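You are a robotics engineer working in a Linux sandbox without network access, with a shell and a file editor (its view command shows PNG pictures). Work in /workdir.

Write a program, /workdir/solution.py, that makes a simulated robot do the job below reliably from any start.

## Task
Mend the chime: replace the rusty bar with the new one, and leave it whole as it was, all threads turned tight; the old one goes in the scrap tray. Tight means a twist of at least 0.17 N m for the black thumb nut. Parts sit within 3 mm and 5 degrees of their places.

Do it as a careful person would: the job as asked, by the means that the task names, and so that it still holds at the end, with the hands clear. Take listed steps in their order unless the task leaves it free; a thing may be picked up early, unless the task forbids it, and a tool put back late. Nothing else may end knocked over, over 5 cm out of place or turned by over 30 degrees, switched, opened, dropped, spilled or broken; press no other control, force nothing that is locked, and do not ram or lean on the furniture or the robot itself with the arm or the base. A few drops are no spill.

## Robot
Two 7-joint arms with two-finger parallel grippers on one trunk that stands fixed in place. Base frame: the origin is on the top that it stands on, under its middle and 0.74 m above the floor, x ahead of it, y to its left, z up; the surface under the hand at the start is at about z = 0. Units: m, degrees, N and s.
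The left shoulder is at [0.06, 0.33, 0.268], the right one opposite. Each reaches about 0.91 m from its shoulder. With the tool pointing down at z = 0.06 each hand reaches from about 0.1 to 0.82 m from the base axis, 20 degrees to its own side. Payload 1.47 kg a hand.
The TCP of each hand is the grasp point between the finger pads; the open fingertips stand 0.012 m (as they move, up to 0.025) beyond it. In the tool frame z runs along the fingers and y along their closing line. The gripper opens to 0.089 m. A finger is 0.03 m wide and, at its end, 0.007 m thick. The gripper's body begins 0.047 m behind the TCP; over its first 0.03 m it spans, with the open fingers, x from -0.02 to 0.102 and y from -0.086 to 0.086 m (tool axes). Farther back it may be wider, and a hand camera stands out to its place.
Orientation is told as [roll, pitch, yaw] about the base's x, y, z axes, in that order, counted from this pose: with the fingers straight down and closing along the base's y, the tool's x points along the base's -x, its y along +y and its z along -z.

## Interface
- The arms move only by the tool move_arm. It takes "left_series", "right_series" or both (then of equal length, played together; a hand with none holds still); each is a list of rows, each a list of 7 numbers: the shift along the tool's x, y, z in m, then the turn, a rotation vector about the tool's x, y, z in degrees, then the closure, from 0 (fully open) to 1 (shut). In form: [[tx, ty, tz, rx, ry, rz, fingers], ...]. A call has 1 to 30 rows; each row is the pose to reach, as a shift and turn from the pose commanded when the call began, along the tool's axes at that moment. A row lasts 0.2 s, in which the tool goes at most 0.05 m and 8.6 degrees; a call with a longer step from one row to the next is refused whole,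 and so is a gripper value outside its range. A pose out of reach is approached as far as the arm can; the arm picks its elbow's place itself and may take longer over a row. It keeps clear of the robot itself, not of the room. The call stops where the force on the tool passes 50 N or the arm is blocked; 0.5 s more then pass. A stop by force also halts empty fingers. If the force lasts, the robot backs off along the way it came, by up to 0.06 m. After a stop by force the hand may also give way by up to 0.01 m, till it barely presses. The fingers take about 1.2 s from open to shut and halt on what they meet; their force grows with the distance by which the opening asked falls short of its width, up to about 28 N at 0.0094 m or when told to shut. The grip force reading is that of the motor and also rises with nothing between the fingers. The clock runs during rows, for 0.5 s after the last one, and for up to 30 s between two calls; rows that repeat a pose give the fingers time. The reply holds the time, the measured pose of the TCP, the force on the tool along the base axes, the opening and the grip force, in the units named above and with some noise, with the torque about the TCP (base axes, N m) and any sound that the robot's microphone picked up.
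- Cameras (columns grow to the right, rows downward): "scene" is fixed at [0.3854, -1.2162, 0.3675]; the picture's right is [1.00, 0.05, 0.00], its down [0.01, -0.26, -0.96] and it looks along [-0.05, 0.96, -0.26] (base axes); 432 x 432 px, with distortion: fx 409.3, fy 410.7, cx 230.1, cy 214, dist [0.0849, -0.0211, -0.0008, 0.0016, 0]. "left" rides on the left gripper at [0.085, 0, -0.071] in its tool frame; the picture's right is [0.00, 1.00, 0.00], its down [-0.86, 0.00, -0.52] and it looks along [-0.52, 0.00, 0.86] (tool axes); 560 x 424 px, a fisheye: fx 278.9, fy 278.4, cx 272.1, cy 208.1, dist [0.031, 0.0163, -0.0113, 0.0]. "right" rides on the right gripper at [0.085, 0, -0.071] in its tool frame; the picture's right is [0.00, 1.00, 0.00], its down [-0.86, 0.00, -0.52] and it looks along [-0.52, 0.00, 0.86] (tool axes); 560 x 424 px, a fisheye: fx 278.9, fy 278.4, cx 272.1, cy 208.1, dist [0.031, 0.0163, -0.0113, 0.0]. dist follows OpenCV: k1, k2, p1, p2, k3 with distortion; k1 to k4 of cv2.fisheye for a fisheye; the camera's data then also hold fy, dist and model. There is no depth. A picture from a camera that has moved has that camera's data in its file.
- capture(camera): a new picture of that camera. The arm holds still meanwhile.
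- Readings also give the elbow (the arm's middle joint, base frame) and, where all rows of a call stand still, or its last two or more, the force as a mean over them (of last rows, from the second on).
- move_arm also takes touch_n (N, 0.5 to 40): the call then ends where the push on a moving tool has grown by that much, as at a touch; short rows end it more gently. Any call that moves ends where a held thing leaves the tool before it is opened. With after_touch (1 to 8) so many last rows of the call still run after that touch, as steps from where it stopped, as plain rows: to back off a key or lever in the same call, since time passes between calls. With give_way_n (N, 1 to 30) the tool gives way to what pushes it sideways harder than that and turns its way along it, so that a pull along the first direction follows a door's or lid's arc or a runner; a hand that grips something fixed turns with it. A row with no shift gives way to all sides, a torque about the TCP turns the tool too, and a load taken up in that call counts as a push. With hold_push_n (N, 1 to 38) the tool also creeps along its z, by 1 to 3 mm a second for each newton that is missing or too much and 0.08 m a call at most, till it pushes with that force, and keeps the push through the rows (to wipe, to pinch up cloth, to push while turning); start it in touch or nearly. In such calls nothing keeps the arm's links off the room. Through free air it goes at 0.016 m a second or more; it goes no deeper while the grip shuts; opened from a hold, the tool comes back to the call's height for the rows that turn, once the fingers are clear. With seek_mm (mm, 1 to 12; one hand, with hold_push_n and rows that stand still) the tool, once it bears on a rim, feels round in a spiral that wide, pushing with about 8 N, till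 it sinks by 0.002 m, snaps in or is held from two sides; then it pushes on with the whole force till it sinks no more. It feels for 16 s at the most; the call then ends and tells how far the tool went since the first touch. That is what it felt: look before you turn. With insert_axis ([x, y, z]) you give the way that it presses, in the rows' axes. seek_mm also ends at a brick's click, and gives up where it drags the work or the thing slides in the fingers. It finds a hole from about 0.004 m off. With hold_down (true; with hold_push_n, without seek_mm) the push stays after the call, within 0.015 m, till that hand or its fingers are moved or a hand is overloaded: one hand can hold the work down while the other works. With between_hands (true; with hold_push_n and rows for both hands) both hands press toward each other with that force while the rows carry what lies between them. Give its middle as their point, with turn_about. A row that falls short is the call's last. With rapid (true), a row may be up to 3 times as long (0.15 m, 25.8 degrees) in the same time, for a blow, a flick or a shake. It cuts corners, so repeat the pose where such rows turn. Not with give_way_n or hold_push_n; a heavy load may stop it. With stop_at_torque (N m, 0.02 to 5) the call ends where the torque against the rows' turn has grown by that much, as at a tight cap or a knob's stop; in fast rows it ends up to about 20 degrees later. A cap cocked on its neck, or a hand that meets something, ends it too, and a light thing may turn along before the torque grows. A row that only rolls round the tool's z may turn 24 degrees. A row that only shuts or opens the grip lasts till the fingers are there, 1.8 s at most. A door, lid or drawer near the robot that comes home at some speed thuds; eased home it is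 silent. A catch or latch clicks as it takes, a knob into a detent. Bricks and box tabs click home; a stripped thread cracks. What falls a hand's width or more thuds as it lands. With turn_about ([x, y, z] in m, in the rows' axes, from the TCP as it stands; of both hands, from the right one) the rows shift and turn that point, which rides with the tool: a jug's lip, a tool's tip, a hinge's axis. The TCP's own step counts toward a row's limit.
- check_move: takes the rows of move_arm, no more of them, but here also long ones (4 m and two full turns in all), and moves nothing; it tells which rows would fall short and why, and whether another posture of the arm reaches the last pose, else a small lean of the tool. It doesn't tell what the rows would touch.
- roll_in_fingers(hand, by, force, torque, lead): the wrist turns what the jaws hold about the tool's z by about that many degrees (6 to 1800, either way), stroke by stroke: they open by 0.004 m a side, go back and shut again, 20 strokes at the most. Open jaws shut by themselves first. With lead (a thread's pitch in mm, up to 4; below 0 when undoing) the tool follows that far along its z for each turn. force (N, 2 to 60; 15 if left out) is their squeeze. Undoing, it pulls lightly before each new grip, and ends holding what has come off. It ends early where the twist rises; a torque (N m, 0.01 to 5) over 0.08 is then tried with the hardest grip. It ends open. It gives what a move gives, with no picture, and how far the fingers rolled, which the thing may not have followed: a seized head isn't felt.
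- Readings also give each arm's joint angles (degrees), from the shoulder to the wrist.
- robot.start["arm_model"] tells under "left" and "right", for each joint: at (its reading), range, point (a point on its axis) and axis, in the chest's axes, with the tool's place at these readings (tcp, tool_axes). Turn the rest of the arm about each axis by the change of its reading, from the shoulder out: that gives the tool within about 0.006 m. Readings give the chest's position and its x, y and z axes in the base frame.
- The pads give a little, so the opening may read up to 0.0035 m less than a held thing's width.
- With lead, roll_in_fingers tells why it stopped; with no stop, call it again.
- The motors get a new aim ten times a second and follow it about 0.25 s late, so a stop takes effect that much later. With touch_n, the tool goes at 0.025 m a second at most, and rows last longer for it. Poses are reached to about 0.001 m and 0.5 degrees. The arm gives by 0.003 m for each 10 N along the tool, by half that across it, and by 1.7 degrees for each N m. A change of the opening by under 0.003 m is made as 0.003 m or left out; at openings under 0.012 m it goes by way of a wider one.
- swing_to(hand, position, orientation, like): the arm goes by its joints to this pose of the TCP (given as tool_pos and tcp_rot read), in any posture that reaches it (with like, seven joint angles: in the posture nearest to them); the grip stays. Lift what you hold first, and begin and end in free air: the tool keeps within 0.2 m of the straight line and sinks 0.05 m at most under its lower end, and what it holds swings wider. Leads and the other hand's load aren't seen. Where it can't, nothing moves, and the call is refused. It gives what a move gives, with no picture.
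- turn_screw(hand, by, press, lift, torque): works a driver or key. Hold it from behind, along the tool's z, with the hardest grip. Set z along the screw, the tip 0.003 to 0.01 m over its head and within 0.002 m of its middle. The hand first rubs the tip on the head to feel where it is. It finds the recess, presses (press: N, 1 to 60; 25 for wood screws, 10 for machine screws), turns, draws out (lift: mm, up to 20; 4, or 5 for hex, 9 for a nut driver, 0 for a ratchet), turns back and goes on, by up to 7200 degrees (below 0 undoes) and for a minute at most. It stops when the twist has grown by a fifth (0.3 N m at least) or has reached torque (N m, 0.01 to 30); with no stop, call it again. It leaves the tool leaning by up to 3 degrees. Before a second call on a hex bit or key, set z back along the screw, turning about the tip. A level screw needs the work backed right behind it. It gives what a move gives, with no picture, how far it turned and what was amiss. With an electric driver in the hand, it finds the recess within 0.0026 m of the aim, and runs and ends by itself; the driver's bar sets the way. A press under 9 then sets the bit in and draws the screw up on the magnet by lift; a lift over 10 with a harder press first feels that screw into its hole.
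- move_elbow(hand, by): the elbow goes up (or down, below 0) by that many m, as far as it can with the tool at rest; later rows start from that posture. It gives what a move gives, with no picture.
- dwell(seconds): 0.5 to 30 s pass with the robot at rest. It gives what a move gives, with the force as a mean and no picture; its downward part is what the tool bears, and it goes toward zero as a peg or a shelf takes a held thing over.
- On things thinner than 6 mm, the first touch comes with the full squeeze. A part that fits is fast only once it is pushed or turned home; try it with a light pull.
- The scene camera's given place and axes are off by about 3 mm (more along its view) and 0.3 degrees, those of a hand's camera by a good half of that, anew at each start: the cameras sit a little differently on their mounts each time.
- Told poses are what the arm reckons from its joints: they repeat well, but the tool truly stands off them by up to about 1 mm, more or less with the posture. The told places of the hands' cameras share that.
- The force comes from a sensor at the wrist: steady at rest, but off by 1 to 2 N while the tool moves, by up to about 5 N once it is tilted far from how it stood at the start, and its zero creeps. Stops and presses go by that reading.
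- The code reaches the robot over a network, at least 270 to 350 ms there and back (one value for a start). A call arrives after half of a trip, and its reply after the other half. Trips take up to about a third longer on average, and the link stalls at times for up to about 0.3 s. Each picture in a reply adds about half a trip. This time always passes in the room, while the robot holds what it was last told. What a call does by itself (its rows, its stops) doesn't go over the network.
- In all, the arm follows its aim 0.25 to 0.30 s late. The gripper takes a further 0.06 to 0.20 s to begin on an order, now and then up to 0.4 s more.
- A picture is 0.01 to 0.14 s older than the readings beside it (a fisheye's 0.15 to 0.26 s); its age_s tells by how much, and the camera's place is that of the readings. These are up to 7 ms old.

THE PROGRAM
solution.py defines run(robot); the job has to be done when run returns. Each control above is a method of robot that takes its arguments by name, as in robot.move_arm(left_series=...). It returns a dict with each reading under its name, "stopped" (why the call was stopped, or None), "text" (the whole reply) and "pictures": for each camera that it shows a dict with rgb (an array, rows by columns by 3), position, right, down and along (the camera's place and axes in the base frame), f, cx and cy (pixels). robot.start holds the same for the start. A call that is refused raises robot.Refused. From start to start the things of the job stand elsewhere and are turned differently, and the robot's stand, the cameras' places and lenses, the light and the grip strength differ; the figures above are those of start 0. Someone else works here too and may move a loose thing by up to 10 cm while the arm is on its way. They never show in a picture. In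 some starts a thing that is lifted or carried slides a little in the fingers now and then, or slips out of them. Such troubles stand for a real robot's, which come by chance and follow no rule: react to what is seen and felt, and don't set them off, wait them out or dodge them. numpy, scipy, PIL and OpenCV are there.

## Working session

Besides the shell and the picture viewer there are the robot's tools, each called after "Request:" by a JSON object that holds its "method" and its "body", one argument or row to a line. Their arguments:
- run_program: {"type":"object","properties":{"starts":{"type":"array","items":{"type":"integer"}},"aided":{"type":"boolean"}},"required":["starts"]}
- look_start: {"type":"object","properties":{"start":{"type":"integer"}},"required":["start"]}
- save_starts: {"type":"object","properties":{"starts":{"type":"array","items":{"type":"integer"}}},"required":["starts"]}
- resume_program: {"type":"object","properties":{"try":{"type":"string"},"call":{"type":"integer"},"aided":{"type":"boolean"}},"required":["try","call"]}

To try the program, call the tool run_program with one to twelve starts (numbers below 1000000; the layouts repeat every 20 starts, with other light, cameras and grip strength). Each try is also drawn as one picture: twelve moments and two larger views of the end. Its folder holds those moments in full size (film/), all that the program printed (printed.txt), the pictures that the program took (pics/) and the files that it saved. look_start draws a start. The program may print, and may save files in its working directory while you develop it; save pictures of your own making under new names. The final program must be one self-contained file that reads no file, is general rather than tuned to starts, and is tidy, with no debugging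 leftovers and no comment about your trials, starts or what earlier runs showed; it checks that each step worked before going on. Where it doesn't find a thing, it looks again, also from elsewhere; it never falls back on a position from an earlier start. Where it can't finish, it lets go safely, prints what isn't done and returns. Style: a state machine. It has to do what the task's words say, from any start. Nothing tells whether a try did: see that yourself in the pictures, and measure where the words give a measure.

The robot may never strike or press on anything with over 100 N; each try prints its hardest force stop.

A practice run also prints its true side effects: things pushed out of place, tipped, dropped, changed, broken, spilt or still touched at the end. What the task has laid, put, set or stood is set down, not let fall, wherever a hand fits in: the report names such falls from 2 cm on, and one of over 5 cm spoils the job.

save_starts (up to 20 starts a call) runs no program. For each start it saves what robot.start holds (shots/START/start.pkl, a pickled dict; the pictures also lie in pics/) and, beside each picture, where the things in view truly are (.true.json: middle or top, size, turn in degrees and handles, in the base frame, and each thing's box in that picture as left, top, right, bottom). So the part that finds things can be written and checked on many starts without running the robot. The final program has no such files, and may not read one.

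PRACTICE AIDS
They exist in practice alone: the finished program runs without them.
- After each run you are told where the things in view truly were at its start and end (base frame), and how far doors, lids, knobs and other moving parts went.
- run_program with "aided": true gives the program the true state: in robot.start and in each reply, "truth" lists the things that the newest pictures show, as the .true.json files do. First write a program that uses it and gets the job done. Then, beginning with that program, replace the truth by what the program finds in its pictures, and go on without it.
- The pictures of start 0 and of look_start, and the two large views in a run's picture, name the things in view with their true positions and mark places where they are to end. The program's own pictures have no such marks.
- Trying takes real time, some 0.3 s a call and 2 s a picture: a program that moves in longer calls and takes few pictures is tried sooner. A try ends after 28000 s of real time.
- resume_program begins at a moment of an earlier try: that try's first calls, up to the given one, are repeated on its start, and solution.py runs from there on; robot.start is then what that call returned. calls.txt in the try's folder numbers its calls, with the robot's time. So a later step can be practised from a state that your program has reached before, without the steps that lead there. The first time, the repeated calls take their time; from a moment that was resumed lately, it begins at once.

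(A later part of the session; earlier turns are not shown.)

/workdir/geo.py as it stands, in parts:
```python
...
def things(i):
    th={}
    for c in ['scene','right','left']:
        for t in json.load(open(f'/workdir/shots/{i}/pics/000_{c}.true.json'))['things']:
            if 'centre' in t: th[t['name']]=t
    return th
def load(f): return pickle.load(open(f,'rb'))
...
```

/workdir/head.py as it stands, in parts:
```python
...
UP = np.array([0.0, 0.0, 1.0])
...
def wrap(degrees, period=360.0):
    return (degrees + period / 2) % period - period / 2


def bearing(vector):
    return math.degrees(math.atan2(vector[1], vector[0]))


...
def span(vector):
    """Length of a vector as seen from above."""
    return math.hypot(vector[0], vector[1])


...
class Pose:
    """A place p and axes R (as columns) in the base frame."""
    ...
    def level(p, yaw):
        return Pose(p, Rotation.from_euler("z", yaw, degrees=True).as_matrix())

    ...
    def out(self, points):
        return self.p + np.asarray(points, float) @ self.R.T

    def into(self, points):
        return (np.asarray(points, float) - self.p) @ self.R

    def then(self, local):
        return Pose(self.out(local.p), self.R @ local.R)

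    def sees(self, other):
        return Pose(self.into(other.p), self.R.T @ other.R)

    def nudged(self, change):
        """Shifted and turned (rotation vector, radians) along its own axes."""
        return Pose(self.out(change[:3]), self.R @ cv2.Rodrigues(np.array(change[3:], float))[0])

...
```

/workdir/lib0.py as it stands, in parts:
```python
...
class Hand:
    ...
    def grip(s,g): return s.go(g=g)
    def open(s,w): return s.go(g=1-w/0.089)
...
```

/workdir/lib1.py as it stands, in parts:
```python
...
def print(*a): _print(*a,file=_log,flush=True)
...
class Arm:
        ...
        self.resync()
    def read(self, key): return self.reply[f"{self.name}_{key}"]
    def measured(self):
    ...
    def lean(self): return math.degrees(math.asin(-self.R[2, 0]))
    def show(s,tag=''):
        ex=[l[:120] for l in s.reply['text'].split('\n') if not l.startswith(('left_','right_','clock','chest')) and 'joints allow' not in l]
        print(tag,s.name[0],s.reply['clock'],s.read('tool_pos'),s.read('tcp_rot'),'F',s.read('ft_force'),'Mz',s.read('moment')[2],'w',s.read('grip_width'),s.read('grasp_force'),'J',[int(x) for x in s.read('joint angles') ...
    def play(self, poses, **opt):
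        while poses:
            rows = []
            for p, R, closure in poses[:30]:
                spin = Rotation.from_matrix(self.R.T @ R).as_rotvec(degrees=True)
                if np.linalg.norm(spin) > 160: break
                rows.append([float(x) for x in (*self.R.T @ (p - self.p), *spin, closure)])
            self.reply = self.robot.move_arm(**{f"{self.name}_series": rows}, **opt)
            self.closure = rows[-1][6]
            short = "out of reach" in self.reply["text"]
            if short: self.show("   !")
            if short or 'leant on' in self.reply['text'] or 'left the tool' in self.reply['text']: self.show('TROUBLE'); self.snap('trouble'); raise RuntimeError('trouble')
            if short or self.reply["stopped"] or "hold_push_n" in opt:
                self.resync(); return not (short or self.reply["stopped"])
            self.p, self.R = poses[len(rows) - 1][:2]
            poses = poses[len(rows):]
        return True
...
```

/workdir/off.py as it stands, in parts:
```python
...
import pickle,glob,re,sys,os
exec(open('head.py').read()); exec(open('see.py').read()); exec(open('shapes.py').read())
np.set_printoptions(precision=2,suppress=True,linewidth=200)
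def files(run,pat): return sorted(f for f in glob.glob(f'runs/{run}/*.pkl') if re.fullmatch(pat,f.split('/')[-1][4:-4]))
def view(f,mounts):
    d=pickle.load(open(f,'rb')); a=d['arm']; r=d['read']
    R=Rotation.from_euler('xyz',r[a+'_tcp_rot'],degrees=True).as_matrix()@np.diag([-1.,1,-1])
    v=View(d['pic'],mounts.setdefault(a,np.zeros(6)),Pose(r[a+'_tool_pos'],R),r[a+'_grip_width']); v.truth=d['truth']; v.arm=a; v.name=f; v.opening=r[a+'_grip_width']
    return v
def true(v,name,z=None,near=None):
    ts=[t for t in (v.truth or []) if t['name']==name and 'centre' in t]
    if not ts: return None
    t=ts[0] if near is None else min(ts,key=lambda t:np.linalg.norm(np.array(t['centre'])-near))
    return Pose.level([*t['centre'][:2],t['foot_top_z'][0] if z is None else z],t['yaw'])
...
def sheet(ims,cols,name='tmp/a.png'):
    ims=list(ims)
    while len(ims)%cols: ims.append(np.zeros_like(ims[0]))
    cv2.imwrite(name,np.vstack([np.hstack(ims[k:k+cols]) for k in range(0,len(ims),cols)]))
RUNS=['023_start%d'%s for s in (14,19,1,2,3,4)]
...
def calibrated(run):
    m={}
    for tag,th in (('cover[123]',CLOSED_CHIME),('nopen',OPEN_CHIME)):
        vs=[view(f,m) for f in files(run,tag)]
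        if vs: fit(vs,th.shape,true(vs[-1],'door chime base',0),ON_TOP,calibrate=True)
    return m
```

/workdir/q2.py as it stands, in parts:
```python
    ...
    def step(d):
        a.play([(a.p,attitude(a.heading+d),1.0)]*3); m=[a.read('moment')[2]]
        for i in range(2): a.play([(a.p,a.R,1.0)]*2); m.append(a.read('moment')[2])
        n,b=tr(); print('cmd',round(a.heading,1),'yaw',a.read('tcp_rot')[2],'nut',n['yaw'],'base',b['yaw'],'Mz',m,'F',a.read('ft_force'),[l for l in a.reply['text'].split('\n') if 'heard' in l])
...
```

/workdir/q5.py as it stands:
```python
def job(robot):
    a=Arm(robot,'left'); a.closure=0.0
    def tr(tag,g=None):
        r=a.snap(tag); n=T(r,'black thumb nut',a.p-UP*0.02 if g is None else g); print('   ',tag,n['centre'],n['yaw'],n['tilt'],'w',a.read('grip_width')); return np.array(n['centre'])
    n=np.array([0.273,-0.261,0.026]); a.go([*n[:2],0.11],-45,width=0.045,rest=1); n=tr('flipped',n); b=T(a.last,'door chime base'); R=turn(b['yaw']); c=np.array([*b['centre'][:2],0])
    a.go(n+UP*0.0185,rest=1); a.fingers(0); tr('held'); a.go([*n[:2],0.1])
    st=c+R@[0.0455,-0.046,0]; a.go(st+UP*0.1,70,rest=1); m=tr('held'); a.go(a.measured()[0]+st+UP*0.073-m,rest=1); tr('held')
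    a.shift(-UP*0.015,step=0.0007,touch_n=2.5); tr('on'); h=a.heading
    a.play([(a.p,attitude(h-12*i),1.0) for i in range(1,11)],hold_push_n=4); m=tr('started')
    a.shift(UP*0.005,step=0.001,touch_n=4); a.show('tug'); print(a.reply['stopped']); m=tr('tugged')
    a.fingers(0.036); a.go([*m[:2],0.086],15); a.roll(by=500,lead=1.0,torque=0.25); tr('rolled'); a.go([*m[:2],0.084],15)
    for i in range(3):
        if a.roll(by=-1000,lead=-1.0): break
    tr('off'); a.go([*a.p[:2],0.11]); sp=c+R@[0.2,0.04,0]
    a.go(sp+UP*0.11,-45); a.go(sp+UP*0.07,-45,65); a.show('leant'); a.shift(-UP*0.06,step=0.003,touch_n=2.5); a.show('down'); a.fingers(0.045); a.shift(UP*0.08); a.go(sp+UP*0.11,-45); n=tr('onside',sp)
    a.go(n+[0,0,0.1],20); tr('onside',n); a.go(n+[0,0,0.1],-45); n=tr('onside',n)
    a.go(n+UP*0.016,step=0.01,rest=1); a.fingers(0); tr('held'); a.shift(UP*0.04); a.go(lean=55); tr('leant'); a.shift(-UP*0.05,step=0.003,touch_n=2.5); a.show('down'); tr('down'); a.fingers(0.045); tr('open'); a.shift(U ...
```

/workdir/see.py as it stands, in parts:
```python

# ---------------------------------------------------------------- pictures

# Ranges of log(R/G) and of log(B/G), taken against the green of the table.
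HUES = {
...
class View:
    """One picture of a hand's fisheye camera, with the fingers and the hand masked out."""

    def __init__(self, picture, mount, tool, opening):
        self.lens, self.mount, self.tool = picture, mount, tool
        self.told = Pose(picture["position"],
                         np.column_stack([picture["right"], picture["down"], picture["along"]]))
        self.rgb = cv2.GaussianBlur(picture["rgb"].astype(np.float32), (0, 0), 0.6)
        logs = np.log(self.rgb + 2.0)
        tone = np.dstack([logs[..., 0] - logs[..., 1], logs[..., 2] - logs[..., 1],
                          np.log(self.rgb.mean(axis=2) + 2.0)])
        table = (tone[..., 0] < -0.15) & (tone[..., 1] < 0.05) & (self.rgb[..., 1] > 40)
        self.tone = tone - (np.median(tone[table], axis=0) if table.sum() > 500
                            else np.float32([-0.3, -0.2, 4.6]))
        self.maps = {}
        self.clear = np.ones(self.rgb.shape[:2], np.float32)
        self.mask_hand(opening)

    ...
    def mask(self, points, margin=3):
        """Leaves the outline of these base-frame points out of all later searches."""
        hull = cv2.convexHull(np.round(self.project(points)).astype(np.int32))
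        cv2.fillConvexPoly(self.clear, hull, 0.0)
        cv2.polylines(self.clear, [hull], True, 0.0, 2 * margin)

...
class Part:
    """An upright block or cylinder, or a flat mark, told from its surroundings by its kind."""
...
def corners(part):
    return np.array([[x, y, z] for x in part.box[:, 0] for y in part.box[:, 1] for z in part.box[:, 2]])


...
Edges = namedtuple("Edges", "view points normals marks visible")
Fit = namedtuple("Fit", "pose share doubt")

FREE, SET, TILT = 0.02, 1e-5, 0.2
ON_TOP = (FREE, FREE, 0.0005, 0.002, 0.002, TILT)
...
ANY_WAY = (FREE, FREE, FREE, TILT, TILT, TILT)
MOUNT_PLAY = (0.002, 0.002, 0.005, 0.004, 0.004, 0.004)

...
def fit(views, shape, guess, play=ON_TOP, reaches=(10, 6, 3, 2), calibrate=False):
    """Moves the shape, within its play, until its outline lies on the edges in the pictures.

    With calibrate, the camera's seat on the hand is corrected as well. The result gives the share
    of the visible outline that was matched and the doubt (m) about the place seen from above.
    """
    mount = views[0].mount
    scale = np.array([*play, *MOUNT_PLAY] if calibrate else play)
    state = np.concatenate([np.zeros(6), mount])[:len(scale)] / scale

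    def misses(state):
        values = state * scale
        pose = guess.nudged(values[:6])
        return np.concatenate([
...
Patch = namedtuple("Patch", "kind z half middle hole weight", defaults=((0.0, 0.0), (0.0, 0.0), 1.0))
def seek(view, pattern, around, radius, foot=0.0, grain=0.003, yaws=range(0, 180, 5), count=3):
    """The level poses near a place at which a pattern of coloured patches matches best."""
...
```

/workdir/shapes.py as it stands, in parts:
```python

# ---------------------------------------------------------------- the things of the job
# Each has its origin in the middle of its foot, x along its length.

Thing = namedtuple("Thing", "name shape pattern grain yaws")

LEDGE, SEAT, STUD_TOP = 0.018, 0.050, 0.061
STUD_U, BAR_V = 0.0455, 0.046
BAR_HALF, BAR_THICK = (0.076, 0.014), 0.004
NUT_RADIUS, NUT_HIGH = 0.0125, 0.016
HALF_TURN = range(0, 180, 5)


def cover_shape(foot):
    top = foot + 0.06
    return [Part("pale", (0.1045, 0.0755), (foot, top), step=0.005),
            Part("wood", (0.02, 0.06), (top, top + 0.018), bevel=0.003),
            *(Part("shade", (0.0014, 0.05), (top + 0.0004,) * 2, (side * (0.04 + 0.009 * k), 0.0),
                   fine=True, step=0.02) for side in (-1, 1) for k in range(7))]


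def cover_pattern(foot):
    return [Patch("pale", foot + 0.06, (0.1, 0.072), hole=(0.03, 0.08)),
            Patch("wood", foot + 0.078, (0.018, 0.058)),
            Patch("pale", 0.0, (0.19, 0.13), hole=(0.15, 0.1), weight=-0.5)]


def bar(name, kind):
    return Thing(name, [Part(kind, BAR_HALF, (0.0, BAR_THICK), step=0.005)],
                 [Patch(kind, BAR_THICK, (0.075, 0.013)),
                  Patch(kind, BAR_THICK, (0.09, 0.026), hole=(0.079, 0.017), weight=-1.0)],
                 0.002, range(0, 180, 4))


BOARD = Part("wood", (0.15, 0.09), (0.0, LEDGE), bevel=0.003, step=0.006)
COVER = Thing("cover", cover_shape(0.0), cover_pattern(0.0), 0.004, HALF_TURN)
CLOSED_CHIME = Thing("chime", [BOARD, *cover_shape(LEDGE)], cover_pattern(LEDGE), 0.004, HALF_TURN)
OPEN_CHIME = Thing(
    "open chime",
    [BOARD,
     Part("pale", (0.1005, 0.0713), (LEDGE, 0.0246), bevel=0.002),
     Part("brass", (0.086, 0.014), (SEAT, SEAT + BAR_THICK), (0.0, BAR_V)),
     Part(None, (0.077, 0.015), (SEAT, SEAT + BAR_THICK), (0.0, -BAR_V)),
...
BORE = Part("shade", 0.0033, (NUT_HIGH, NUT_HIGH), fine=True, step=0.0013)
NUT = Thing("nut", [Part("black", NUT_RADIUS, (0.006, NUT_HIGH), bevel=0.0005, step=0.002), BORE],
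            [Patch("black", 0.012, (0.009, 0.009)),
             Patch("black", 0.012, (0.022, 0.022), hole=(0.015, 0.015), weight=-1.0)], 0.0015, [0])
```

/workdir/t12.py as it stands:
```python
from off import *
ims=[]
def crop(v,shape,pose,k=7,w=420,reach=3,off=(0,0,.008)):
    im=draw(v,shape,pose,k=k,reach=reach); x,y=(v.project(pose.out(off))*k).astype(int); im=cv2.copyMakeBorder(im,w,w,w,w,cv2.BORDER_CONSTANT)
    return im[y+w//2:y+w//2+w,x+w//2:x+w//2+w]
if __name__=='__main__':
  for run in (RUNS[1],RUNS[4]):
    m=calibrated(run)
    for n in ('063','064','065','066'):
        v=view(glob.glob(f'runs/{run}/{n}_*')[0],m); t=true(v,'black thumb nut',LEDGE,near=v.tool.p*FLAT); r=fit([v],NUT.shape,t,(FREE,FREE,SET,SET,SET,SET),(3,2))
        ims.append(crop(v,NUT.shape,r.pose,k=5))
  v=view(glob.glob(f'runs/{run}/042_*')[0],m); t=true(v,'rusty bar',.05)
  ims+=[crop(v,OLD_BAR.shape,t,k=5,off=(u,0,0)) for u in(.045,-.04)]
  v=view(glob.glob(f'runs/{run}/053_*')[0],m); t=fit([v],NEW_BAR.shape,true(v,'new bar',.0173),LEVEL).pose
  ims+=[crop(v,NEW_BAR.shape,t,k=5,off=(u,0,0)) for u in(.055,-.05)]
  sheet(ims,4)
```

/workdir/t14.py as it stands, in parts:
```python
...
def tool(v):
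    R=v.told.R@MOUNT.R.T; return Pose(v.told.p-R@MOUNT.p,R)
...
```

```bash
cd /workdir && ls runs/024_start14/ | tr '\n' ' '; cat > t15.py <<'E'
from off import *
from t12 import crop
m=calibrated('023_start14')
FL=[Part("black", NUT_RADIUS, (0.0,0.010), bevel=0.0005, step=0.002), BORE]
ims=[]
for f in ['runs/023_start14/081_drop.pkl']+files('024_start14','.*')[:6]+files('023_start14','loosenut.*')[:3]:
    v=view(f,m); t=true(v,'black thumb nut',LEDGE,near=np.array([.273,-.261,0]))
    if t is None: continue
    rs=[fit([v],sh,t,(FREE,FREE,SET,SET,SET,SET),(6,3,2)) for sh in (NUT.shape,FL)]
    print(f,v.tool.p,[(round(r.share,2),(r.pose.p-t.p)[:2]*1000) for r in rs])
    ims.append(crop(v,FL,rs[1].pose,k=4,w=300,reach=2))
sheet(ims,5)
E
python t15.py
```

```text
000_flipped.pkl 001_held.pkl 002_held.pkl 003_held.pkl 004_on.pkl 005_started.pkl 006_tugged.pkl 007_rolled.pkl 008_off.pkl 009_trouble.pkl calls.txt film film.png log.txt pics printed.txt solution.py runs/023_start14/081_drop.pkl [ 0.22 -0.26  0.17] [(np.float64(0.78), array([0.47, 0.42])), (np.float64(0.96), array([0.07, 0.32]))]
runs/024_start14/000_flipped.pkl [ 0.27 -0.26  0.11] [(np.float64(0.42), array([ 2.01, -1.39])), (np.float64(0.91), array([0.13, 0.22]))]
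runs/024_start14/001_held.pkl [ 0.27 -0.26  0.05] [(np.float64(0.31), array([ 0.25, -0.04])), (np.float64(0.79), array([ 0.28, -0.04]))]
runs/024_start14/002_held.pkl [ 0.19 -0.22  0.1 ] [(np.float64(0.11), array([ 5.93, -2.54])), (np.float64(0.05), array([ 4.52, -2.62]))]
runs/024_start14/003_held.pkl [ 0.19 -0.22  0.09] [(np.float64(0.18), array([0.55, 1.2 ])), (np.float64(0.35), array([-0.05, -1.74]))]
runs/024_start14/004_on.pkl [ 0.19 -0.22  0.08] [(np.float64(0.27), array([-2.08, -0.73])), (np.float64(0.11), array([-1.54, -2.27]))]
runs/024_start14/005_started.pkl [ 0.19 -0.22  0.08] [(np.float64(0.2), array([0.25, 0.18])), (np.float64(0.11), array([-1.56,  1.53]))]
runs/023_start14/063_loosenut.pkl [ 0.31 -0.23  0.12] [(np.float64(0.93), array([0.75, 0.08])), (np.float64(0.4), array([-2.62,  0.29]))]
runs/023_start14/064_loosenut.pkl [ 0.3  -0.23  0.09] [(np.float64(0.93), array([0.45, 0.1 ])), (np.float64(0.33), array([-3.34,  0.61]))]
runs/023_start14/065_loosenutlow.pkl [ 0.3  -0.23  0.05] [(np.float64(0.8), array([0.72, 0.11])), (np.float64(0.31), array([-4.57,  0.95]))]
```

View /workdir/tmp/a.png

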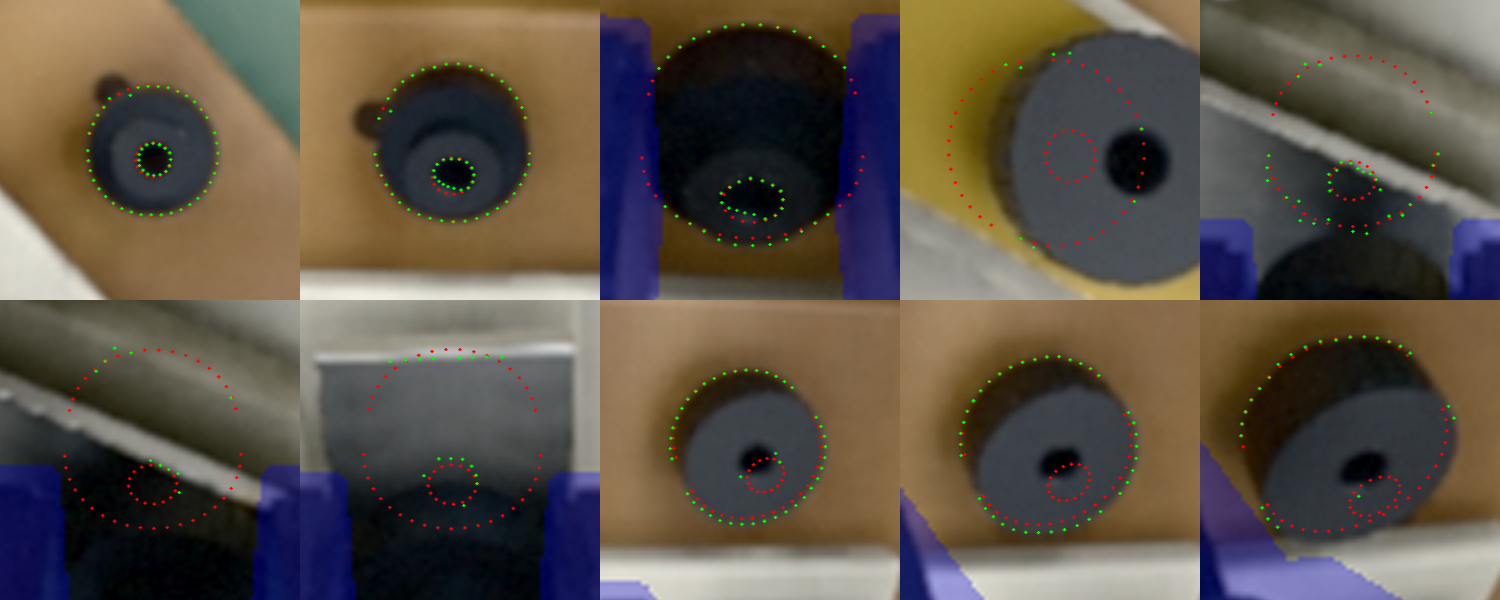

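```bash
cd /workdir
python - <<'E'
from off import *
for f in files('023_start2','popped|loose|ncover.*'):
    d=pickle.load(open(f,'rb')); print(f[-18:],d['read'][d['arm']+'_tool_pos'],[ (t['foot_top_z'],t['tilt']) for t in d['truth'] if t['name']=='chime cover'],d['read'][d['arm']+'_ft_force'])
for i in (0,14,16,19):
    s=pickle.load(open(f'shots/{i}/start.pkl','rb')); m=s['arm_model']['left']; print(s['chest position'], m.keys() if hasattr(m,'keys') else m[0], m['joints'][:2] if 'joints' in m else '')
import geo
for i in range(20):
    th=geo.things(i)
    if not all(k in th for k in('door chime base','new bar','leaflet')): print(i,list(th)); continue
    c=Pose.level([*th['door chime base']['centre'][:2],0],th['door chime base']['yaw']); L=Pose.level([*th['leaflet']['centre'][:2],0],th['leaflet']['yaw'])
    b=np.array(th['new bar']['centre']); print(i,'bar',c.into(b)[:2],int(wrap(th['new bar']['yaw']-c.yaw,180)),'in leaflet frame',L.into(b)[:2],'leaflet',c.into(L.p)[:2],int(wrap(L.yaw-c.yaw)),'tray',c.into(th['scrap tray']['centre'])[:2] if 'scrap tray' in th else '')
E
```

```text
rt2/013_popped.pkl [0.2258, -0.1982, 0.1121] [([0.026, 0.105], 0)] [-0.4, 0.0, -1.8]
art2/014_loose.pkl [0.2261, -0.1984, 0.1049] [([0.019, 0.098], 0)] [-0.2, 0.1, 0.1]
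art2/015_loose.pkl [0.225, -0.198, 0.1644] [([0.02, 0.098], 0)] [-0.3, 0.5, -0.5]
rt2/016_ncover.pkl [0.2265, -0.1975, 0.1937] [([0.02, 0.098], 0)] [-0.2, 0.0, 0.3]
rt2/017_ncover.pkl [0.2278, -0.1983, 0.1499] [([0.02, 0.098], 0)] [-0.3, -0.4, 0.2]
/018_ncoverlow.pkl [0.2272, -0.1977, 0.1099] [([0.02, 0.098], 0)] [-0.1, -0.3, 0.4]
019_ncoverheld.pkl [0.2271, -0.1975, 0.1099] [([0.02, 0.098], 0)] [-0.1, -0.5, 0.6]
[0.0, 0.0, 0.268] dict_keys(['at', 'range', 'point', 'axis', 'slides', 'tcp', 'tool_axes']) 
[-0.0001, 0.0, 0.2681] dict_keys(['at', 'range', 'point', 'axis', 'slides', 'tcp', 'tool_axes']) 
[0.0, 0.0001, 0.268] dict_keys(['at', 'range', 'point', 'axis', 'slides', 'tcp', 'tool_axes']) 
[0.0, -0.0002, 0.268] dict_keys(['at', 'range', 'point', 'axis', 'slides', 'tcp', 'tool_axes']) 
0 bar [ 0.28 -0.1 ] -21 in leaflet frame [ 0.13 -0.34] leaflet [0.16 0.24] -1 tray [ 0.48 -0.03]
1 bar [ 0.26 -0.1 ] 8 in leaflet frame [ 0.12 -0.45] leaflet [0.19 0.36] -7 tray [ 0.48 -0.03]
2 bar [ 0.26 -0.06] 9 in leaflet frame [-0.   -0.38] leaflet [0.18 0.31] 13 tray [ 0.48 -0.03]
3 bar [0.25 0.01] -32 in leaflet frame [ 0.14 -0.33] leaflet [0.14 0.35] -4 tray [ 0.48 -0.03]
4 bar [0.27 0.01] -4 in leaflet frame [ 0.05 -0.28] leaflet [0.26 0.3 ] -7 tray [ 0.48 -0.03]
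5 bar [0.26 0.08] -38 in leaflet frame [ 0.12 -0.29] leaflet [0.17 0.38] -5 tray [ 0.48 -0.03]
6 bar [ 0.27 -0.12] -3 in leaflet frame [ 0.07 -0.45] leaflet [0.17 0.33] 4 tray [ 0.48 -0.03]
7 bar [ 0.26 -0.06] -14 in leaflet frame [ 0.07 -0.36] leaflet [0.22 0.3 ] -4 tray [ 0.48 -0.03]
8 bar [ 0.24 -0.12] 32 in leaflet frame [-0.08 -0.47] leaflet [0.24 0.36] 9 tray [ 0.48 -0.03]
9 bar [ 0.16 -0.18] -32 in leaflet frame [-0.13 -0.47] leaflet [0.27 0.3 ] 3 tray [ 0.48 -0.03]
10 bar [ 0.28 -0.11] 4 in leaflet frame [ 0.1  -0.42] leaflet [0.29 0.32] -15 tray [ 0.48 -0.03]
11 bar [ 0.25 -0.05] 12 in leaflet frame [-0.02 -0.39] leaflet [0.22 0.34] 6 tray [ 0.48 -0.03]
12 bar [ 0.25 -0.1 ] 0 in leaflet frame [ 0.09 -0.36] leaflet [0.17 0.26] -2 tray [ 0.48 -0.03]
13 bar [0.24 0.06] 23 in leaflet frame [ 0.09 -0.23] leaflet [0.23 0.31] -19 tray [ 0.48 -0.03]
14 bar [0.28 0.04] 19 in leaflet frame [ 0.11 -0.24] leaflet [0.14 0.26] 8 tray [ 0.47 -0.02]
15 bar [ 0.26 -0.08] 3 in leaflet frame [ 0.19 -0.34] leaflet [0.19 0.31] -17 tray [ 0.48 -0.03]
16 bar [ 0.25 -0.01] 7 in leaflet frame [-0.01 -0.29] leaflet [0.17 0.27] 17 tray [ 0.47 -0.02]
17 bar [ 0.25 -0.03] -19 in leaflet frame [ 0.02 -0.4 ] leaflet [0.2  0.36] 4 tray [ 0.48 -0.03]
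18 bar [ 0.28 -0.1 ] 4 in leaflet frame [ 0.04 -0.47] leaflet [0.13 0.35] 13 tray [ 0.48 -0.03]
19 bar [ 0.26 -0.09] -12 in leaflet frame [-0.01 -0.35] leaflet [0.33 0.26] -9 tray [ 0.48 -0.03]
```

```bash
cd /workdir && cat > t16.py <<'E'
from off import *
for run in RUNS[1:5]:
    m=calibrated(run); out=[]
    fs=files(run,'coverheld'); ref=None
    v=view(files(run,'newdown')[0],m); a=fit([v],OPEN_CHIME.shape,true(v,'door chime base',0)).pose; t0=true(v,'door chime base',0)
    for f in fs[5:9]:
        v=view(f,m); t=true(v,'door chime base',0); c=true(v,'chime cover')
        if t is None: out.append('-'); continue
        c=fit([v],COVER.shape,c,ANY_WAY,(6,3,2)).pose
        v.mask(c.out(corners(COVER.shape[0])))
        r=fit([v],OPEN_CHIME.shape,t); out.append('%s s%.2f d%.1f %s'%(f.split('/')[-1][:3],r.share,r.doubt*1000,(t.into(r.pose.p)-t0.into(a.p))*1000))
    print(run,' | '.join(out)); out=[]
    for f in files(run,'tight|snug|overnut'):
        v=view(f,m); c=fit([v],OPEN_CHIME.shape,true(v,'door chime base',0) or c).pose; l=c.into(v.tool.p)
        g=c.then(Pose.level([np.sign(l[0])*STUD_U,np.sign(l[1])*BAR_V,.057],0)); r=fit([v],NUT.shape,g,(.0003,.0003,.005,SET,SET,SET),(8,4,2))
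        out.append('s%.2f z%.1f'%(r.share,c.into(r.pose.p)[2]*1000))
    print('    ',' | '.join(out))
E
python t16.py; grep -h "^snug" runs/023_start{19,2}/log.txt | cut -c1-200; grep -h "^roll" runs/023_start2/log.txt | cut -c100-330 | sed -n '1p;3p;7,10p'
```

```text
023_start19 100 s0.79 d0.6 [ 0.69 -0.62  0.03] | 101 s1.00 d0.7 [-0.89 -0.32  0.33] | 102 s1.00 d0.7 [-0.66 -0.19  0.34] | 103 s0.59 d0.6 [-0.81  0.    0.26]
     s0.87 z54.0 | s0.89 z53.5 | s0.73 z53.8 | s0.80 z53.6 | s0.78 z53.7 | s0.91 z54.0 | s0.78 z54.3 | s0.84 z54.4 | s0.87 z54.4 | s0.87 z54.6 | s0.91 z53.6 | s0.82 z53.7
023_start1 100 s0.87 d0.6 [ 0.82 -0.25 -0.11] | 101 s0.99 d0.6 [ 0.26  0.88 -0.1 ] | 102 s0.99 d0.6 [ 0.17  0.9  -0.15] | 103 s0.57 d0.6 [ 0.34  1.21 -0.22]
     s1.00 z54.5 | s1.00 z54.2 | s0.91 z54.4 | s0.80 z53.5 | s0.76 z53.5 | s0.80 z53.4 | s0.76 z54.1 | s0.76 z54.2 | s0.89 z54.2 | s0.85 z54.4 | s0.93 z53.6 | s0.87 z53.6
023_start2 097 s0.78 d0.9 [-0.61 -1.26  0.03] | 098 s0.97 d0.7 [0.72 0.28 0.07] | 099 s0.70 d0.7 [ 0.81  1.07 -0.  ] | 100 s0.59 d0.6 [ 0.83 -0.07  0.14]
     s0.96 z54.7 | s1.00 z54.3 | s0.82 z53.8 | s0.78 z53.7 | s0.75 z53.4 | s0.89 z53.5 | s0.76 z54.2 | s0.73 z54.1 | s0.93 z54.1 | s0.89 z54.7 | s0.91 z53.7 | s0.82 z53.7
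023_start3 097 s0.76 d0.8 [-3.85  1.49  0.06] | 098 s1.00 d0.7 [-0.7   0.95 -0.04] | 099 s0.52 d0.7 [-0.52  2.7   0.12] | 100 s0.66 d1.0 [-0.72  0.82  0.14]
     s1.00 z54.7 | s1.00 z54.3 | s0.76 z53.8 | s0.73 z53.6 | s0.80 z53.3 | s0.89 z53.4 | s0.76 z54.3 | s0.73 z54.0 | s0.89 z54.3 | s0.89 z54.6 | s0.98 z53.6 | s0.91 z53.6
snug [0.21, 0.17, 0.25, 0.32, 0.3] -4.0
snug [0.24, 0.28, 0.34, 0.33] -5.0
snug [0.17, 0.13, 0.13, 0.21, 0.32, 0.33] -16.0
snug [0.12, 0.21, 0.24, 0.19, 0.33] -14.0
snug [0.17, 0.15, 0.09, 0.17, 0.21, 0.27, 0.36] -4.0
snug [0.18, 0.14, 0.12, 0.1, 0.14, 0.27, 0.25, 0.38] -5.0
snug [0.14, 0.21, 0.23, 0.26, 0.2, 0.3] -16.0
snug [0.09, 0.22, 0.26, 0.2, 0.24, 0.21, 0.34] -18.0
 [84, 37, -12, 90, 8, 53, 175] fingers rolled: -810.0 strokes: 6
 J [82, 36, -9, 88, 7, 55, 175] fingers rolled: -720.0 strokes: 5 stopped: it has come off its thread and is still held
J [51, 26, 30, 110, -18, 47, 6] fingers rolled: 1000.0 strokes: 7
J [50, 27, 31, 110, -18, 47, 6] fingers rolled: 900.0 strokes: 6
J [61, 24, 19, 111, -10, 45, 72] fingers rolled: 132.0 strokes: 3 stopped: the twist at the wrist rose to the torque asked for
J [37, 49, 51, 87, -41, 62, -156] fingers rolled: 1170.0 strokes: 7
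```

```bash
cd /workdir && python - <<'E'
s=open('shapes.py').read()
a=s.index('# ------'); 
new='''

# ---------------------------------------------------------------- the things of the job
# Each has its origin in the middle of its foot and its x (called u) along its length.

Thing = namedtuple("Thing", "name shape pattern grain yaws grip", defaults=(None,))
Grip = namedtuple("Grip", "height width opening across")  # TCP over the foot; hand's x to the length

LEDGE, SEAT, STUD_TOP, CARD_REST, TRAY_FLOOR = 0.018, 0.050, 0.061, 0.0172, 0.004
STUD_U, BAR_V, BAR_THICK = 0.0455, 0.046, 0.004
NUT_RADIUS, NUT_HIGH = 0.0125, 0.016
HALF_TURN = range(0, 180, 5)


def cover_shape(foot):
    top = foot + 0.06
    return [Part("pale", (0.1045, 0.0755), (foot, top), step=0.005),
            Part("wood", (0.02, 0.06), (top, top + 0.018), bevel=0.003),
            *(Part("shade", (0.0014, 0.05), (top + 0.0004,) * 2, (side * (0.04 + 0.009 * k), 0.0),
                   fine=True, step=0.02) for side in (-1, 1) for k in range(7))]


def cover_pattern(foot):
    return [Patch("pale", foot + 0.06, (0.1, 0.072), hole=(0.03, 0.08)),
            Patch("wood", foot + 0.078, (0.018, 0.058)),
            Patch("pale", 0.0, (0.19, 0.13), hole=(0.15, 0.1), weight=-0.5)]


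def open_chime(brass_v):
    """The chime without its cover; the parts that come off only hide what lies behind them."""
    shape = [BOARD,
             Part("pale", (0.1005, 0.0713), (LEDGE, 0.0246), bevel=0.002),
             Part("brass", (0.086, 0.014), (SEAT, SEAT + BAR_THICK), (0.0, brass_v)),
             Part(None, (0.077, 0.015), (SEAT, SEAT + BAR_THICK), (0.0, -brass_v)),
             *(Part(None, (0.083, 0.02), (0.024, 0.042), (0.0, v)) for v in (-BAR_V, BAR_V)),
             *(Part("black" if v == brass_v else None, NUT_RADIUS, (0.06, 0.07), (u, v), bevel=0.0005)
               for u in (-STUD_U, STUD_U) for v in (-BAR_V, BAR_V))]
    pattern = [Patch("brass", SEAT + BAR_THICK, (0.085, 0.013), (0.0, brass_v), weight=0.5),
               Patch("wood", LEDGE, (0.148, 0.088), hole=(0.104, 0.09)),
               Patch("wood", LEDGE, (0.17, 0.11), hole=(0.153, 0.093), weight=-1.0)]
    return Thing("chime", shape, pattern, 0.004, range(0, 360, 5))


def bar(name, kind, opening):
    return Thing(name, [Part(kind, (0.076, 0.014), (0.0, BAR_THICK), step=0.005)],
                 [Patch(kind, BAR_THICK, (0.075, 0.013)),
                  Patch(kind, BAR_THICK, (0.09, 0.026), hole=(0.079, 0.017), weight=-1.0)],
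                 0.002, range(0, 180, 4), Grip(0.0185, 0.028, opening, 0))


def nut(head):
    """A thumb nut with its knurled head between these heights."""
    return Thing("thumb nut",
                 [Part("black", NUT_RADIUS, head, bevel=0.0005, step=0.002),
                  Part("shade", 0.0032, (NUT_HIGH, NUT_HIGH), fine=True, step=0.0013)],
                 [Patch("black", 0.011, (0.009, 0.009)),
                  Patch("black", 0.011, (0.022, 0.022), hole=(0.015, 0.015), weight=-1.0)],
                 0.0015, [0], Grip(0.0265, 0.025, 0.042, None))


BOARD = Part("wood", (0.15, 0.09), (0.0, LEDGE), bevel=0.003, step=0.006)
CLOSED_CHIME = Thing("chime", [BOARD, *cover_shape(LEDGE)], cover_pattern(LEDGE), 0.004, HALF_TURN)
COVER = Thing("cover", cover_shape(0.0), cover_pattern(0.0), 0.004, HALF_TURN, Grip(0.0855, 0.04, 0.07, 90))
OLD_BAR, NEW_BAR = bar("rusty bar", "rust", 0.037), bar("new bar", "steel", 0.046)
NUT, UPTURNED_NUT = nut((0.006, NUT_HIGH)), nut((0.0, 0.01))
TRAY = Thing("scrap tray", [Part("red", (0.1, 0.055), (0.0, 0.025), bevel=0.002)],
             [Patch("red", 0.025, (0.098, 0.053)),
              Patch("red", 0.025, (0.12, 0.075), hole=(0.104, 0.059), weight=-1.0)], 0.004, HALF_TURN)


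def recognise(view, thing, around, radius, feet=(0.0,), play=ON_TOP):
    """The best fit of a thing that stands near a place at one of these heights, or None."""
    fits = [(score, fit([view], thing.shape, guess, play))
            for foot in feet
            for guess, score in seek(view, thing.pattern, around, radius, foot, thing.grain, thing.yaws)]
    fits = [(score * found.share, found) for score, found in fits if found.sound]
    return max(fits, key=lambda pair: pair[0])[1] if fits else None
'''
open('shapes.py','w').write(new)
s=open('see.py').read()
s=s.replace('''Fit = namedtuple("Fit", "pose share doubt")
''','''

class Fit(namedtuple("Fit", "pose share doubt")):
    """A pose, the share of the visible outline that it matches and the doubt (m) about its place."""

    @property
    def sound(self):
        return self.share > 0.55 and self.doubt < 0.0015

''')
s=s.replace('''With calibrate, the camera's seat on the hand is corrected as well. The result gives the share
    of the visible outline that was matched and the doubt (m) about the place seen from above.
''','''With calibrate, the camera's seat on the hand is corrected as well.
''')
s=s.replace('''MOUNT_PLAY =''','''ROUND = (FREE, FREE, SET, SET, SET, SET)
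MOUNT_PLAY =''')
open('see.py','w').write(s)
s=open('head.py').read()
s=s.replace('''    def nudged(self''','''    def inverse(self):
        return Pose(-self.p @ self.R, self.R.T)

    def shifted(self, shift):
        return Pose(self.p + shift, self.R)

    def nudged(self''')
open('head.py','w').write(s)
E
cat > arm.py <<'E'


# ---------------------------------------------------------------- the arms

class Setback(Exception):
    """A step did not work out; it may be tried again."""


WIDE, SAFE_HEIGHT = 0.089, 0.33
DOWN = np.diag([1.0, -1.0, -1.0])
READ_AXES = np.diag([-1.0, 1.0, -1.0])
CAMERA = Pose([0.085, 0.0, -0.071], [[0.0, -0.85607, -0.51687], [1.0, 0.0, 0.0], [0.0, -0.51687, 0.85607]])


def hand(point, heading, lean=0.0):
    """A tool pose with the fingers down, the camera side toward heading and dipped by lean."""
    return Pose(point, Rotation.from_euler("yz", [lean, heading], degrees=True).as_matrix() @ DOWN)


def heading_and_tilt(R):
    axis = np.cross(-UP, R[:, 2])
    tilt = axis / max(np.linalg.norm(axis), 1e-9) * math.atan2(np.linalg.norm(axis), -R[2, 2])
    return bearing(Rotation.from_rotvec(-tilt).apply(R[:, 0])), tilt


def angle_of(R):
    return math.degrees(Rotation.from_matrix(R).magnitude())


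class Item:
    """A loose thing and where it was last."""

    def __init__(self, thing, pose):
        self.thing, self.pose = thing, pose


class Arm:
    def __init__(self, robot, name):
        self.robot, self.name = robot, name
        self.sense = 1 if name == "left" else -1
        self.shoulder = np.array([0.06, 0.33 * self.sense, 0.0])
        self.mount = np.zeros(6)  # how the camera truly sits, against its told place
        self.bias = np.zeros(3)   # from the told place of the tool to the one that the pictures go by
        self.load, self.hold = None, None  # the item in the fingers and its pose in the tool's frame
        self.closure = 0.0
        self.reply = robot.start
        self.aim = self.tool

    def read(self, key):
        return self.reply[f"{self.name}_{key}"]

    @property
    def tool(self):
        axes = Rotation.from_euler("xyz", self.read("tcp_rot"), degrees=True).as_matrix() @ READ_AXES
        return Pose(self.bias + self.read("tool_pos"), axes)

    @property
    def heading(self):
        return heading_and_tilt(self.aim.R)[0]

    def look(self):
        picture = self.robot.capture(camera=self.name)["pictures"][self.name]
        view = View(picture, self.mount, CAMERA, self.read("grip_width"))
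        drift = 0.3 * (view.tool.p - self.tool.p)
        self.bias, self.aim = self.bias + drift, self.aim.shifted(drift)
        return view

    def check_load(self):
        if self.load:
            item, item.pose = self.load, self.tool.then(self.hold)
            if "left the tool" in self.reply["text"] or self.read("grip_width") < 0.4 * item.thing.grip.width:
                self.load = None
                raise Setback(f"the {item.thing.name} slipped from the fingers")

    def play(self, poses, closure=None, **options):
        """Runs through the poses; False where a touch or a twist ended that early."""
        self.closure = self.closure if closure is None else closure
        while poses:
            steps = [self.aim.sees(pose) for pose in poses[:30]]
            count = next((k for k, step in enumerate(steps) if angle_of(step.R) > 160), len(steps))
            rows = [[*map(float, step.p), *map(float, Rotation.from_matrix(step.R).as_rotvec(degrees=True)),
                     self.closure] for step in steps[:count]]
            self.reply = self.robot.move_arm(**{f"{self.name}_series": rows}, **options)
            goal, poses = poses[count - 1], poses[count:]
            stopped, short = self.reply["stopped"], "out of reach" in self.reply["text"]
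            self.aim = self.tool if stopped or short or "hold_push_n" in options else goal
            self.check_load()
            if stopped and options:
                return False
            if stopped or (short and np.linalg.norm(goal.p - self.tool.p) > 0.008):
                raise Setback(f"the {self.name} arm fell short: {stopped or 'out of reach'}")
        return True

    def move(self, goal, width=None, step=0.035, rest=0, **options):
        """Goes straight to a pose, turning the way round that keeps the wrist within its range."""
        (first, first_tilt), (last, last_tilt) = heading_and_tilt(self.aim.R), heading_and_tilt(goal.R)
        swept = wrap(bearing(goal.p - self.shoulder) - bearing(self.aim.p - self.shoulder))
        wrist = self.sense * self.read("joint angles")[6] - swept
        spin = wrap(last - first + wrist) - wrist
        turn = abs(spin) + math.degrees(np.linalg.norm(last_tilt - first_tilt))
        count = max(1, math.ceil(max(np.linalg.norm(goal.p - self.aim.p) / step, turn / 7.5)))
        poses = [Pose(self.aim.p + k * (goal.p - self.aim.p),
                      Rotation.from_rotvec(first_tilt + k * (last_tilt - first_tilt)).as_matrix()
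                      @ hand(UP, first + k * spin).R) for k in np.arange(1, count + 1) / count]
        return self.play(poses + poses[-1:] * rest, None if width is None else 1 - width / WIDE, **options)

    def go(self, point, heading=None, **options):
        return self.move(hand(point, self.heading if heading is None else heading), **options)

    def shift(self, shift, **options):
        return self.move(self.aim.shifted(shift), **options)

    def rise(self, height, **options):
        if self.aim.p[2] < height - 0.002:
            self.shift(UP * (height - self.aim.p[2]), **options)

    def settle(self, goal, **options):
        """Goes to a pose and takes out the play of the joints."""
        self.move(goal, rest=1, **options)
        for _ in range(4):
            miss = self.tool.sees(goal)
            if span(goal.p - self.tool.p) < 0.0003 and angle_of(miss.R) < 0.3:
                break
            self.move(self.aim.then(miss), rest=1)

    def fingers(self, width):
        self.load = None
        self.play([self.aim], 1 - width / WIDE)

    def carrying(self, pose):
        """The tool pose that brings the load to this pose."""
        return pose.then(self.hold.inverse())

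    def roll(self, **options):
        """Turns a nut stroke by stroke; tells why that stopped, or None."""
        self.reply = self.robot.roll_in_fingers(hand=self.name, **options)
        self.aim = self.tool
        self.closure = 1.0 if self.read("grasp_force") > 5 else max(0.0, 1 - self.read("grip_width") / WIDE)
        return self.reply["stopped"]

    def swing(self, pose, like):
        angles = Rotation.from_matrix(pose.R @ READ_AXES).as_euler("xyz", degrees=True)
        self.reply = self.robot.swing_to(hand=self.name, position=[*map(float, pose.p - self.bias)],
                                         orientation=[*map(float, angles)], like=[*map(float, like)])
        self.aim = self.tool
E
python - <<'E'
s=open('/workdir/see.py').read()
s=s.replace('''    def __init__(self, picture, mount, tool, opening):
        self.lens, self.mount, self.tool = picture, mount, tool
        self.told = Pose(picture["position"],
                         np.column_stack([picture["right"], picture["down"], picture["along"]]))
''','''    def __init__(self, picture, mount, opening):
        self.lens, self.mount = picture, mount
        self.told = Pose(picture["position"],
                         np.column_stack([picture["right"], picture["down"], picture["along"]]))
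        self.tool = self.told.then(CAMERA.inverse())
''')
s=s.replace('''# Ranges of log''','''CAMERA = Pose([0.085, 0.0, -0.071], [[0.0, -0.85607, -0.51687], [1.0, 0.0, 0.0], [0.0, -0.51687, 0.85607]])

# Ranges of log''')
open('/workdir/see.py','w').write(s)
s=open('/workdir/arm.py').read()
s=s.replace('''CAMERA = Pose([0.085, 0.0, -0.071], [[0.0, -0.85607, -0.51687], [1.0, 0.0, 0.0], [0.0, -0.51687, 0.85607]])
''','').replace('self.mount, CAMERA, self.read','self.mount, self.read')
open('/workdir/arm.py','w').write(s)
s=open('/workdir/off.py').read()
s=s.replace("Pose(r[a+'_tool_pos'],R),","").replace("exec(open('shapes.py').read())","exec(open('shapes.py').read()); OPEN_CHIME=open_chime(BAR_V)")
open('/workdir/off.py','w').write(s)
E
grep -h "TOUCH\|took" runs/023_start2/log.txt | cut -c1-150 | head; grep -rh "touch\|TOUCH" runs/024_start14/log.txt | cut -c1-260 | head -5; cat q5.py | head -30
```

```text
took chime cover l 49.4 [0.2256, -0.1987, 0.1035] [0.1, 0.1, -135.1] F [0.6, -1.8, 0.0] Mz 0.1 w 0.0402 28.0 J [78, 24, -6, 106, 3, 49, 115]
took chime cover r 81.9 [0.2271, -0.1975, 0.1099] [0.0, -0.3, -135.1] F [-0.1, -0.5, 0.6] Mz 0.0 w 0.0402 27.2 J [8, -54, 36, 173, 33, 60, -31]
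took rusty bar r 575.6 [0.1958, -0.2301, 0.0668] [0.0, 0.2, 135.0] F [-1.2, -0.5, 0.4] Mz 0.01 w 0.0281 27.6 J [79, -94, -70, 181, -70, 94, 125]
took new bar r 608.8 [0.369, -0.4286, 0.0358] [0.0, 0.1, 143.6] F [-0.3, -0.2, 0.2] Mz 0.01 w 0.0281 27.9 J [66, -94, -86, 151, -89, 95, 73]
took black thumb nut l 656.4 [0.3386, -0.2623, 0.0448] [-0.1, 0.0, 135.0] F [0.1, -0.3, 0.2] Mz -0.02 w 0.025 27.3 J [54, 49, 14, 76, -13, 56, 26]
took black thumb nut l 857.9 [0.2937, -0.3063, 0.0445] [0.0, 0.0, 134.8] F [-0.1, -0.2, 0.1] Mz -0.01 w 0.025 27.5 J [58, 55, 18, 66, -17, 60, 32]
took chime cover r 1105.3 [0.4103, -0.6775, 0.0856] [-0.1, -0.2, -135.0] F [-0.7, -0.5, 1.1] Mz 0.05 w 0.0402 27.0 J [-82, 20, 39, 121, -18, 44, -76]
    a.go(sp+UP*0.11,-45); a.go(sp+UP*0.07,-45,65); a.show('leant'); a.shift(-UP*0.06,step=0.003,touch_n=2.5); a.show('down'); a.fingers(0.045); a.shift(UP*0.08); a.go(sp+UP*0.11,-45); n=tr('onside',sp)
def job(robot):
    a=Arm(robot,'left'); a.closure=0.0
    def tr(tag,g=None):
        r=a.snap(tag); n=T(r,'black thumb nut',a.p-UP*0.02 if g is None else g); print('   ',tag,n['centre'],n['yaw'],n['tilt'],'w',a.read('grip_width')); return np.array(n['centre'])
    n=np.array([0.273,-0.261,0.026]); a.go([*n[:2],0.11],-45,width=0.045,rest=1); n=tr('flipped',n); b=T(a.last,'door chime base'); R=turn(b['yaw']); c=np.array([*b['centre'][:2],0])
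    a.go(n+UP*0.0185,rest=1); a.fingers(0); tr('held'); a.go([*n[:2],0.1])
    st=c+R@[0.0455,-0.046,0]; a.go(st+UP*0.1,70,rest=1); m=tr('held'); a.go(a.measured()[0]+st+UP*0.073-m,rest=1); tr('held')
    a.shift(-UP*0.015,step=0.0007,touch_n=2.5); tr('on'); h=a.heading
    a.play([(a.p,attitude(h-12*i),1.0) for i in range(1,11)],hold_push_n=4); m=tr('started')
    a.shift(UP*0.005,step=0.001,touch_n=4); a.show('tug'); print(a.reply['stopped']); m=tr('tugged')
    a.fingers(0.036); a.go([*m[:2],0.086],15); a.roll(by=500,lead=1.0,torque=0.25); tr('rolled'); a.go([*m[:2],0.084],15)
    for i in range(3):
        if a.roll(by=-1000,lead=-1.0): break
    tr('off'); a.go([*a.p[:2],0.11]); sp=c+R@[0.2,0.04,0]
    a.go(sp+UP*0.11,-45); a.go(sp+UP*0.07,-45,65); a.show('leant'); a.shift(-UP*0.06,step=0.003,touch_n=2.5); a.show('down'); a.fingers(0.045); a.shift(UP*0.08); a.go(sp+UP*0.11,-45); n=tr('onside',sp)
    a.go(n+[0,0,0.1],20); tr('onside',n); a.go(n+[0,0,0.1],-45); n=tr('onside',n)
    a.go(n+UP*0.016,step=0.01,rest=1); a.fingers(0); tr('held'); a.shift(UP*0.04); a.go(lean=55); tr('leant'); a.shift(-UP*0.05,step=0.003,touch_n=2.5); a.show('down'); tr('down'); a.fingers(0.045); tr('open'); a.shift(UP*0.08); a.go(lean=0); tr('end',n)
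```

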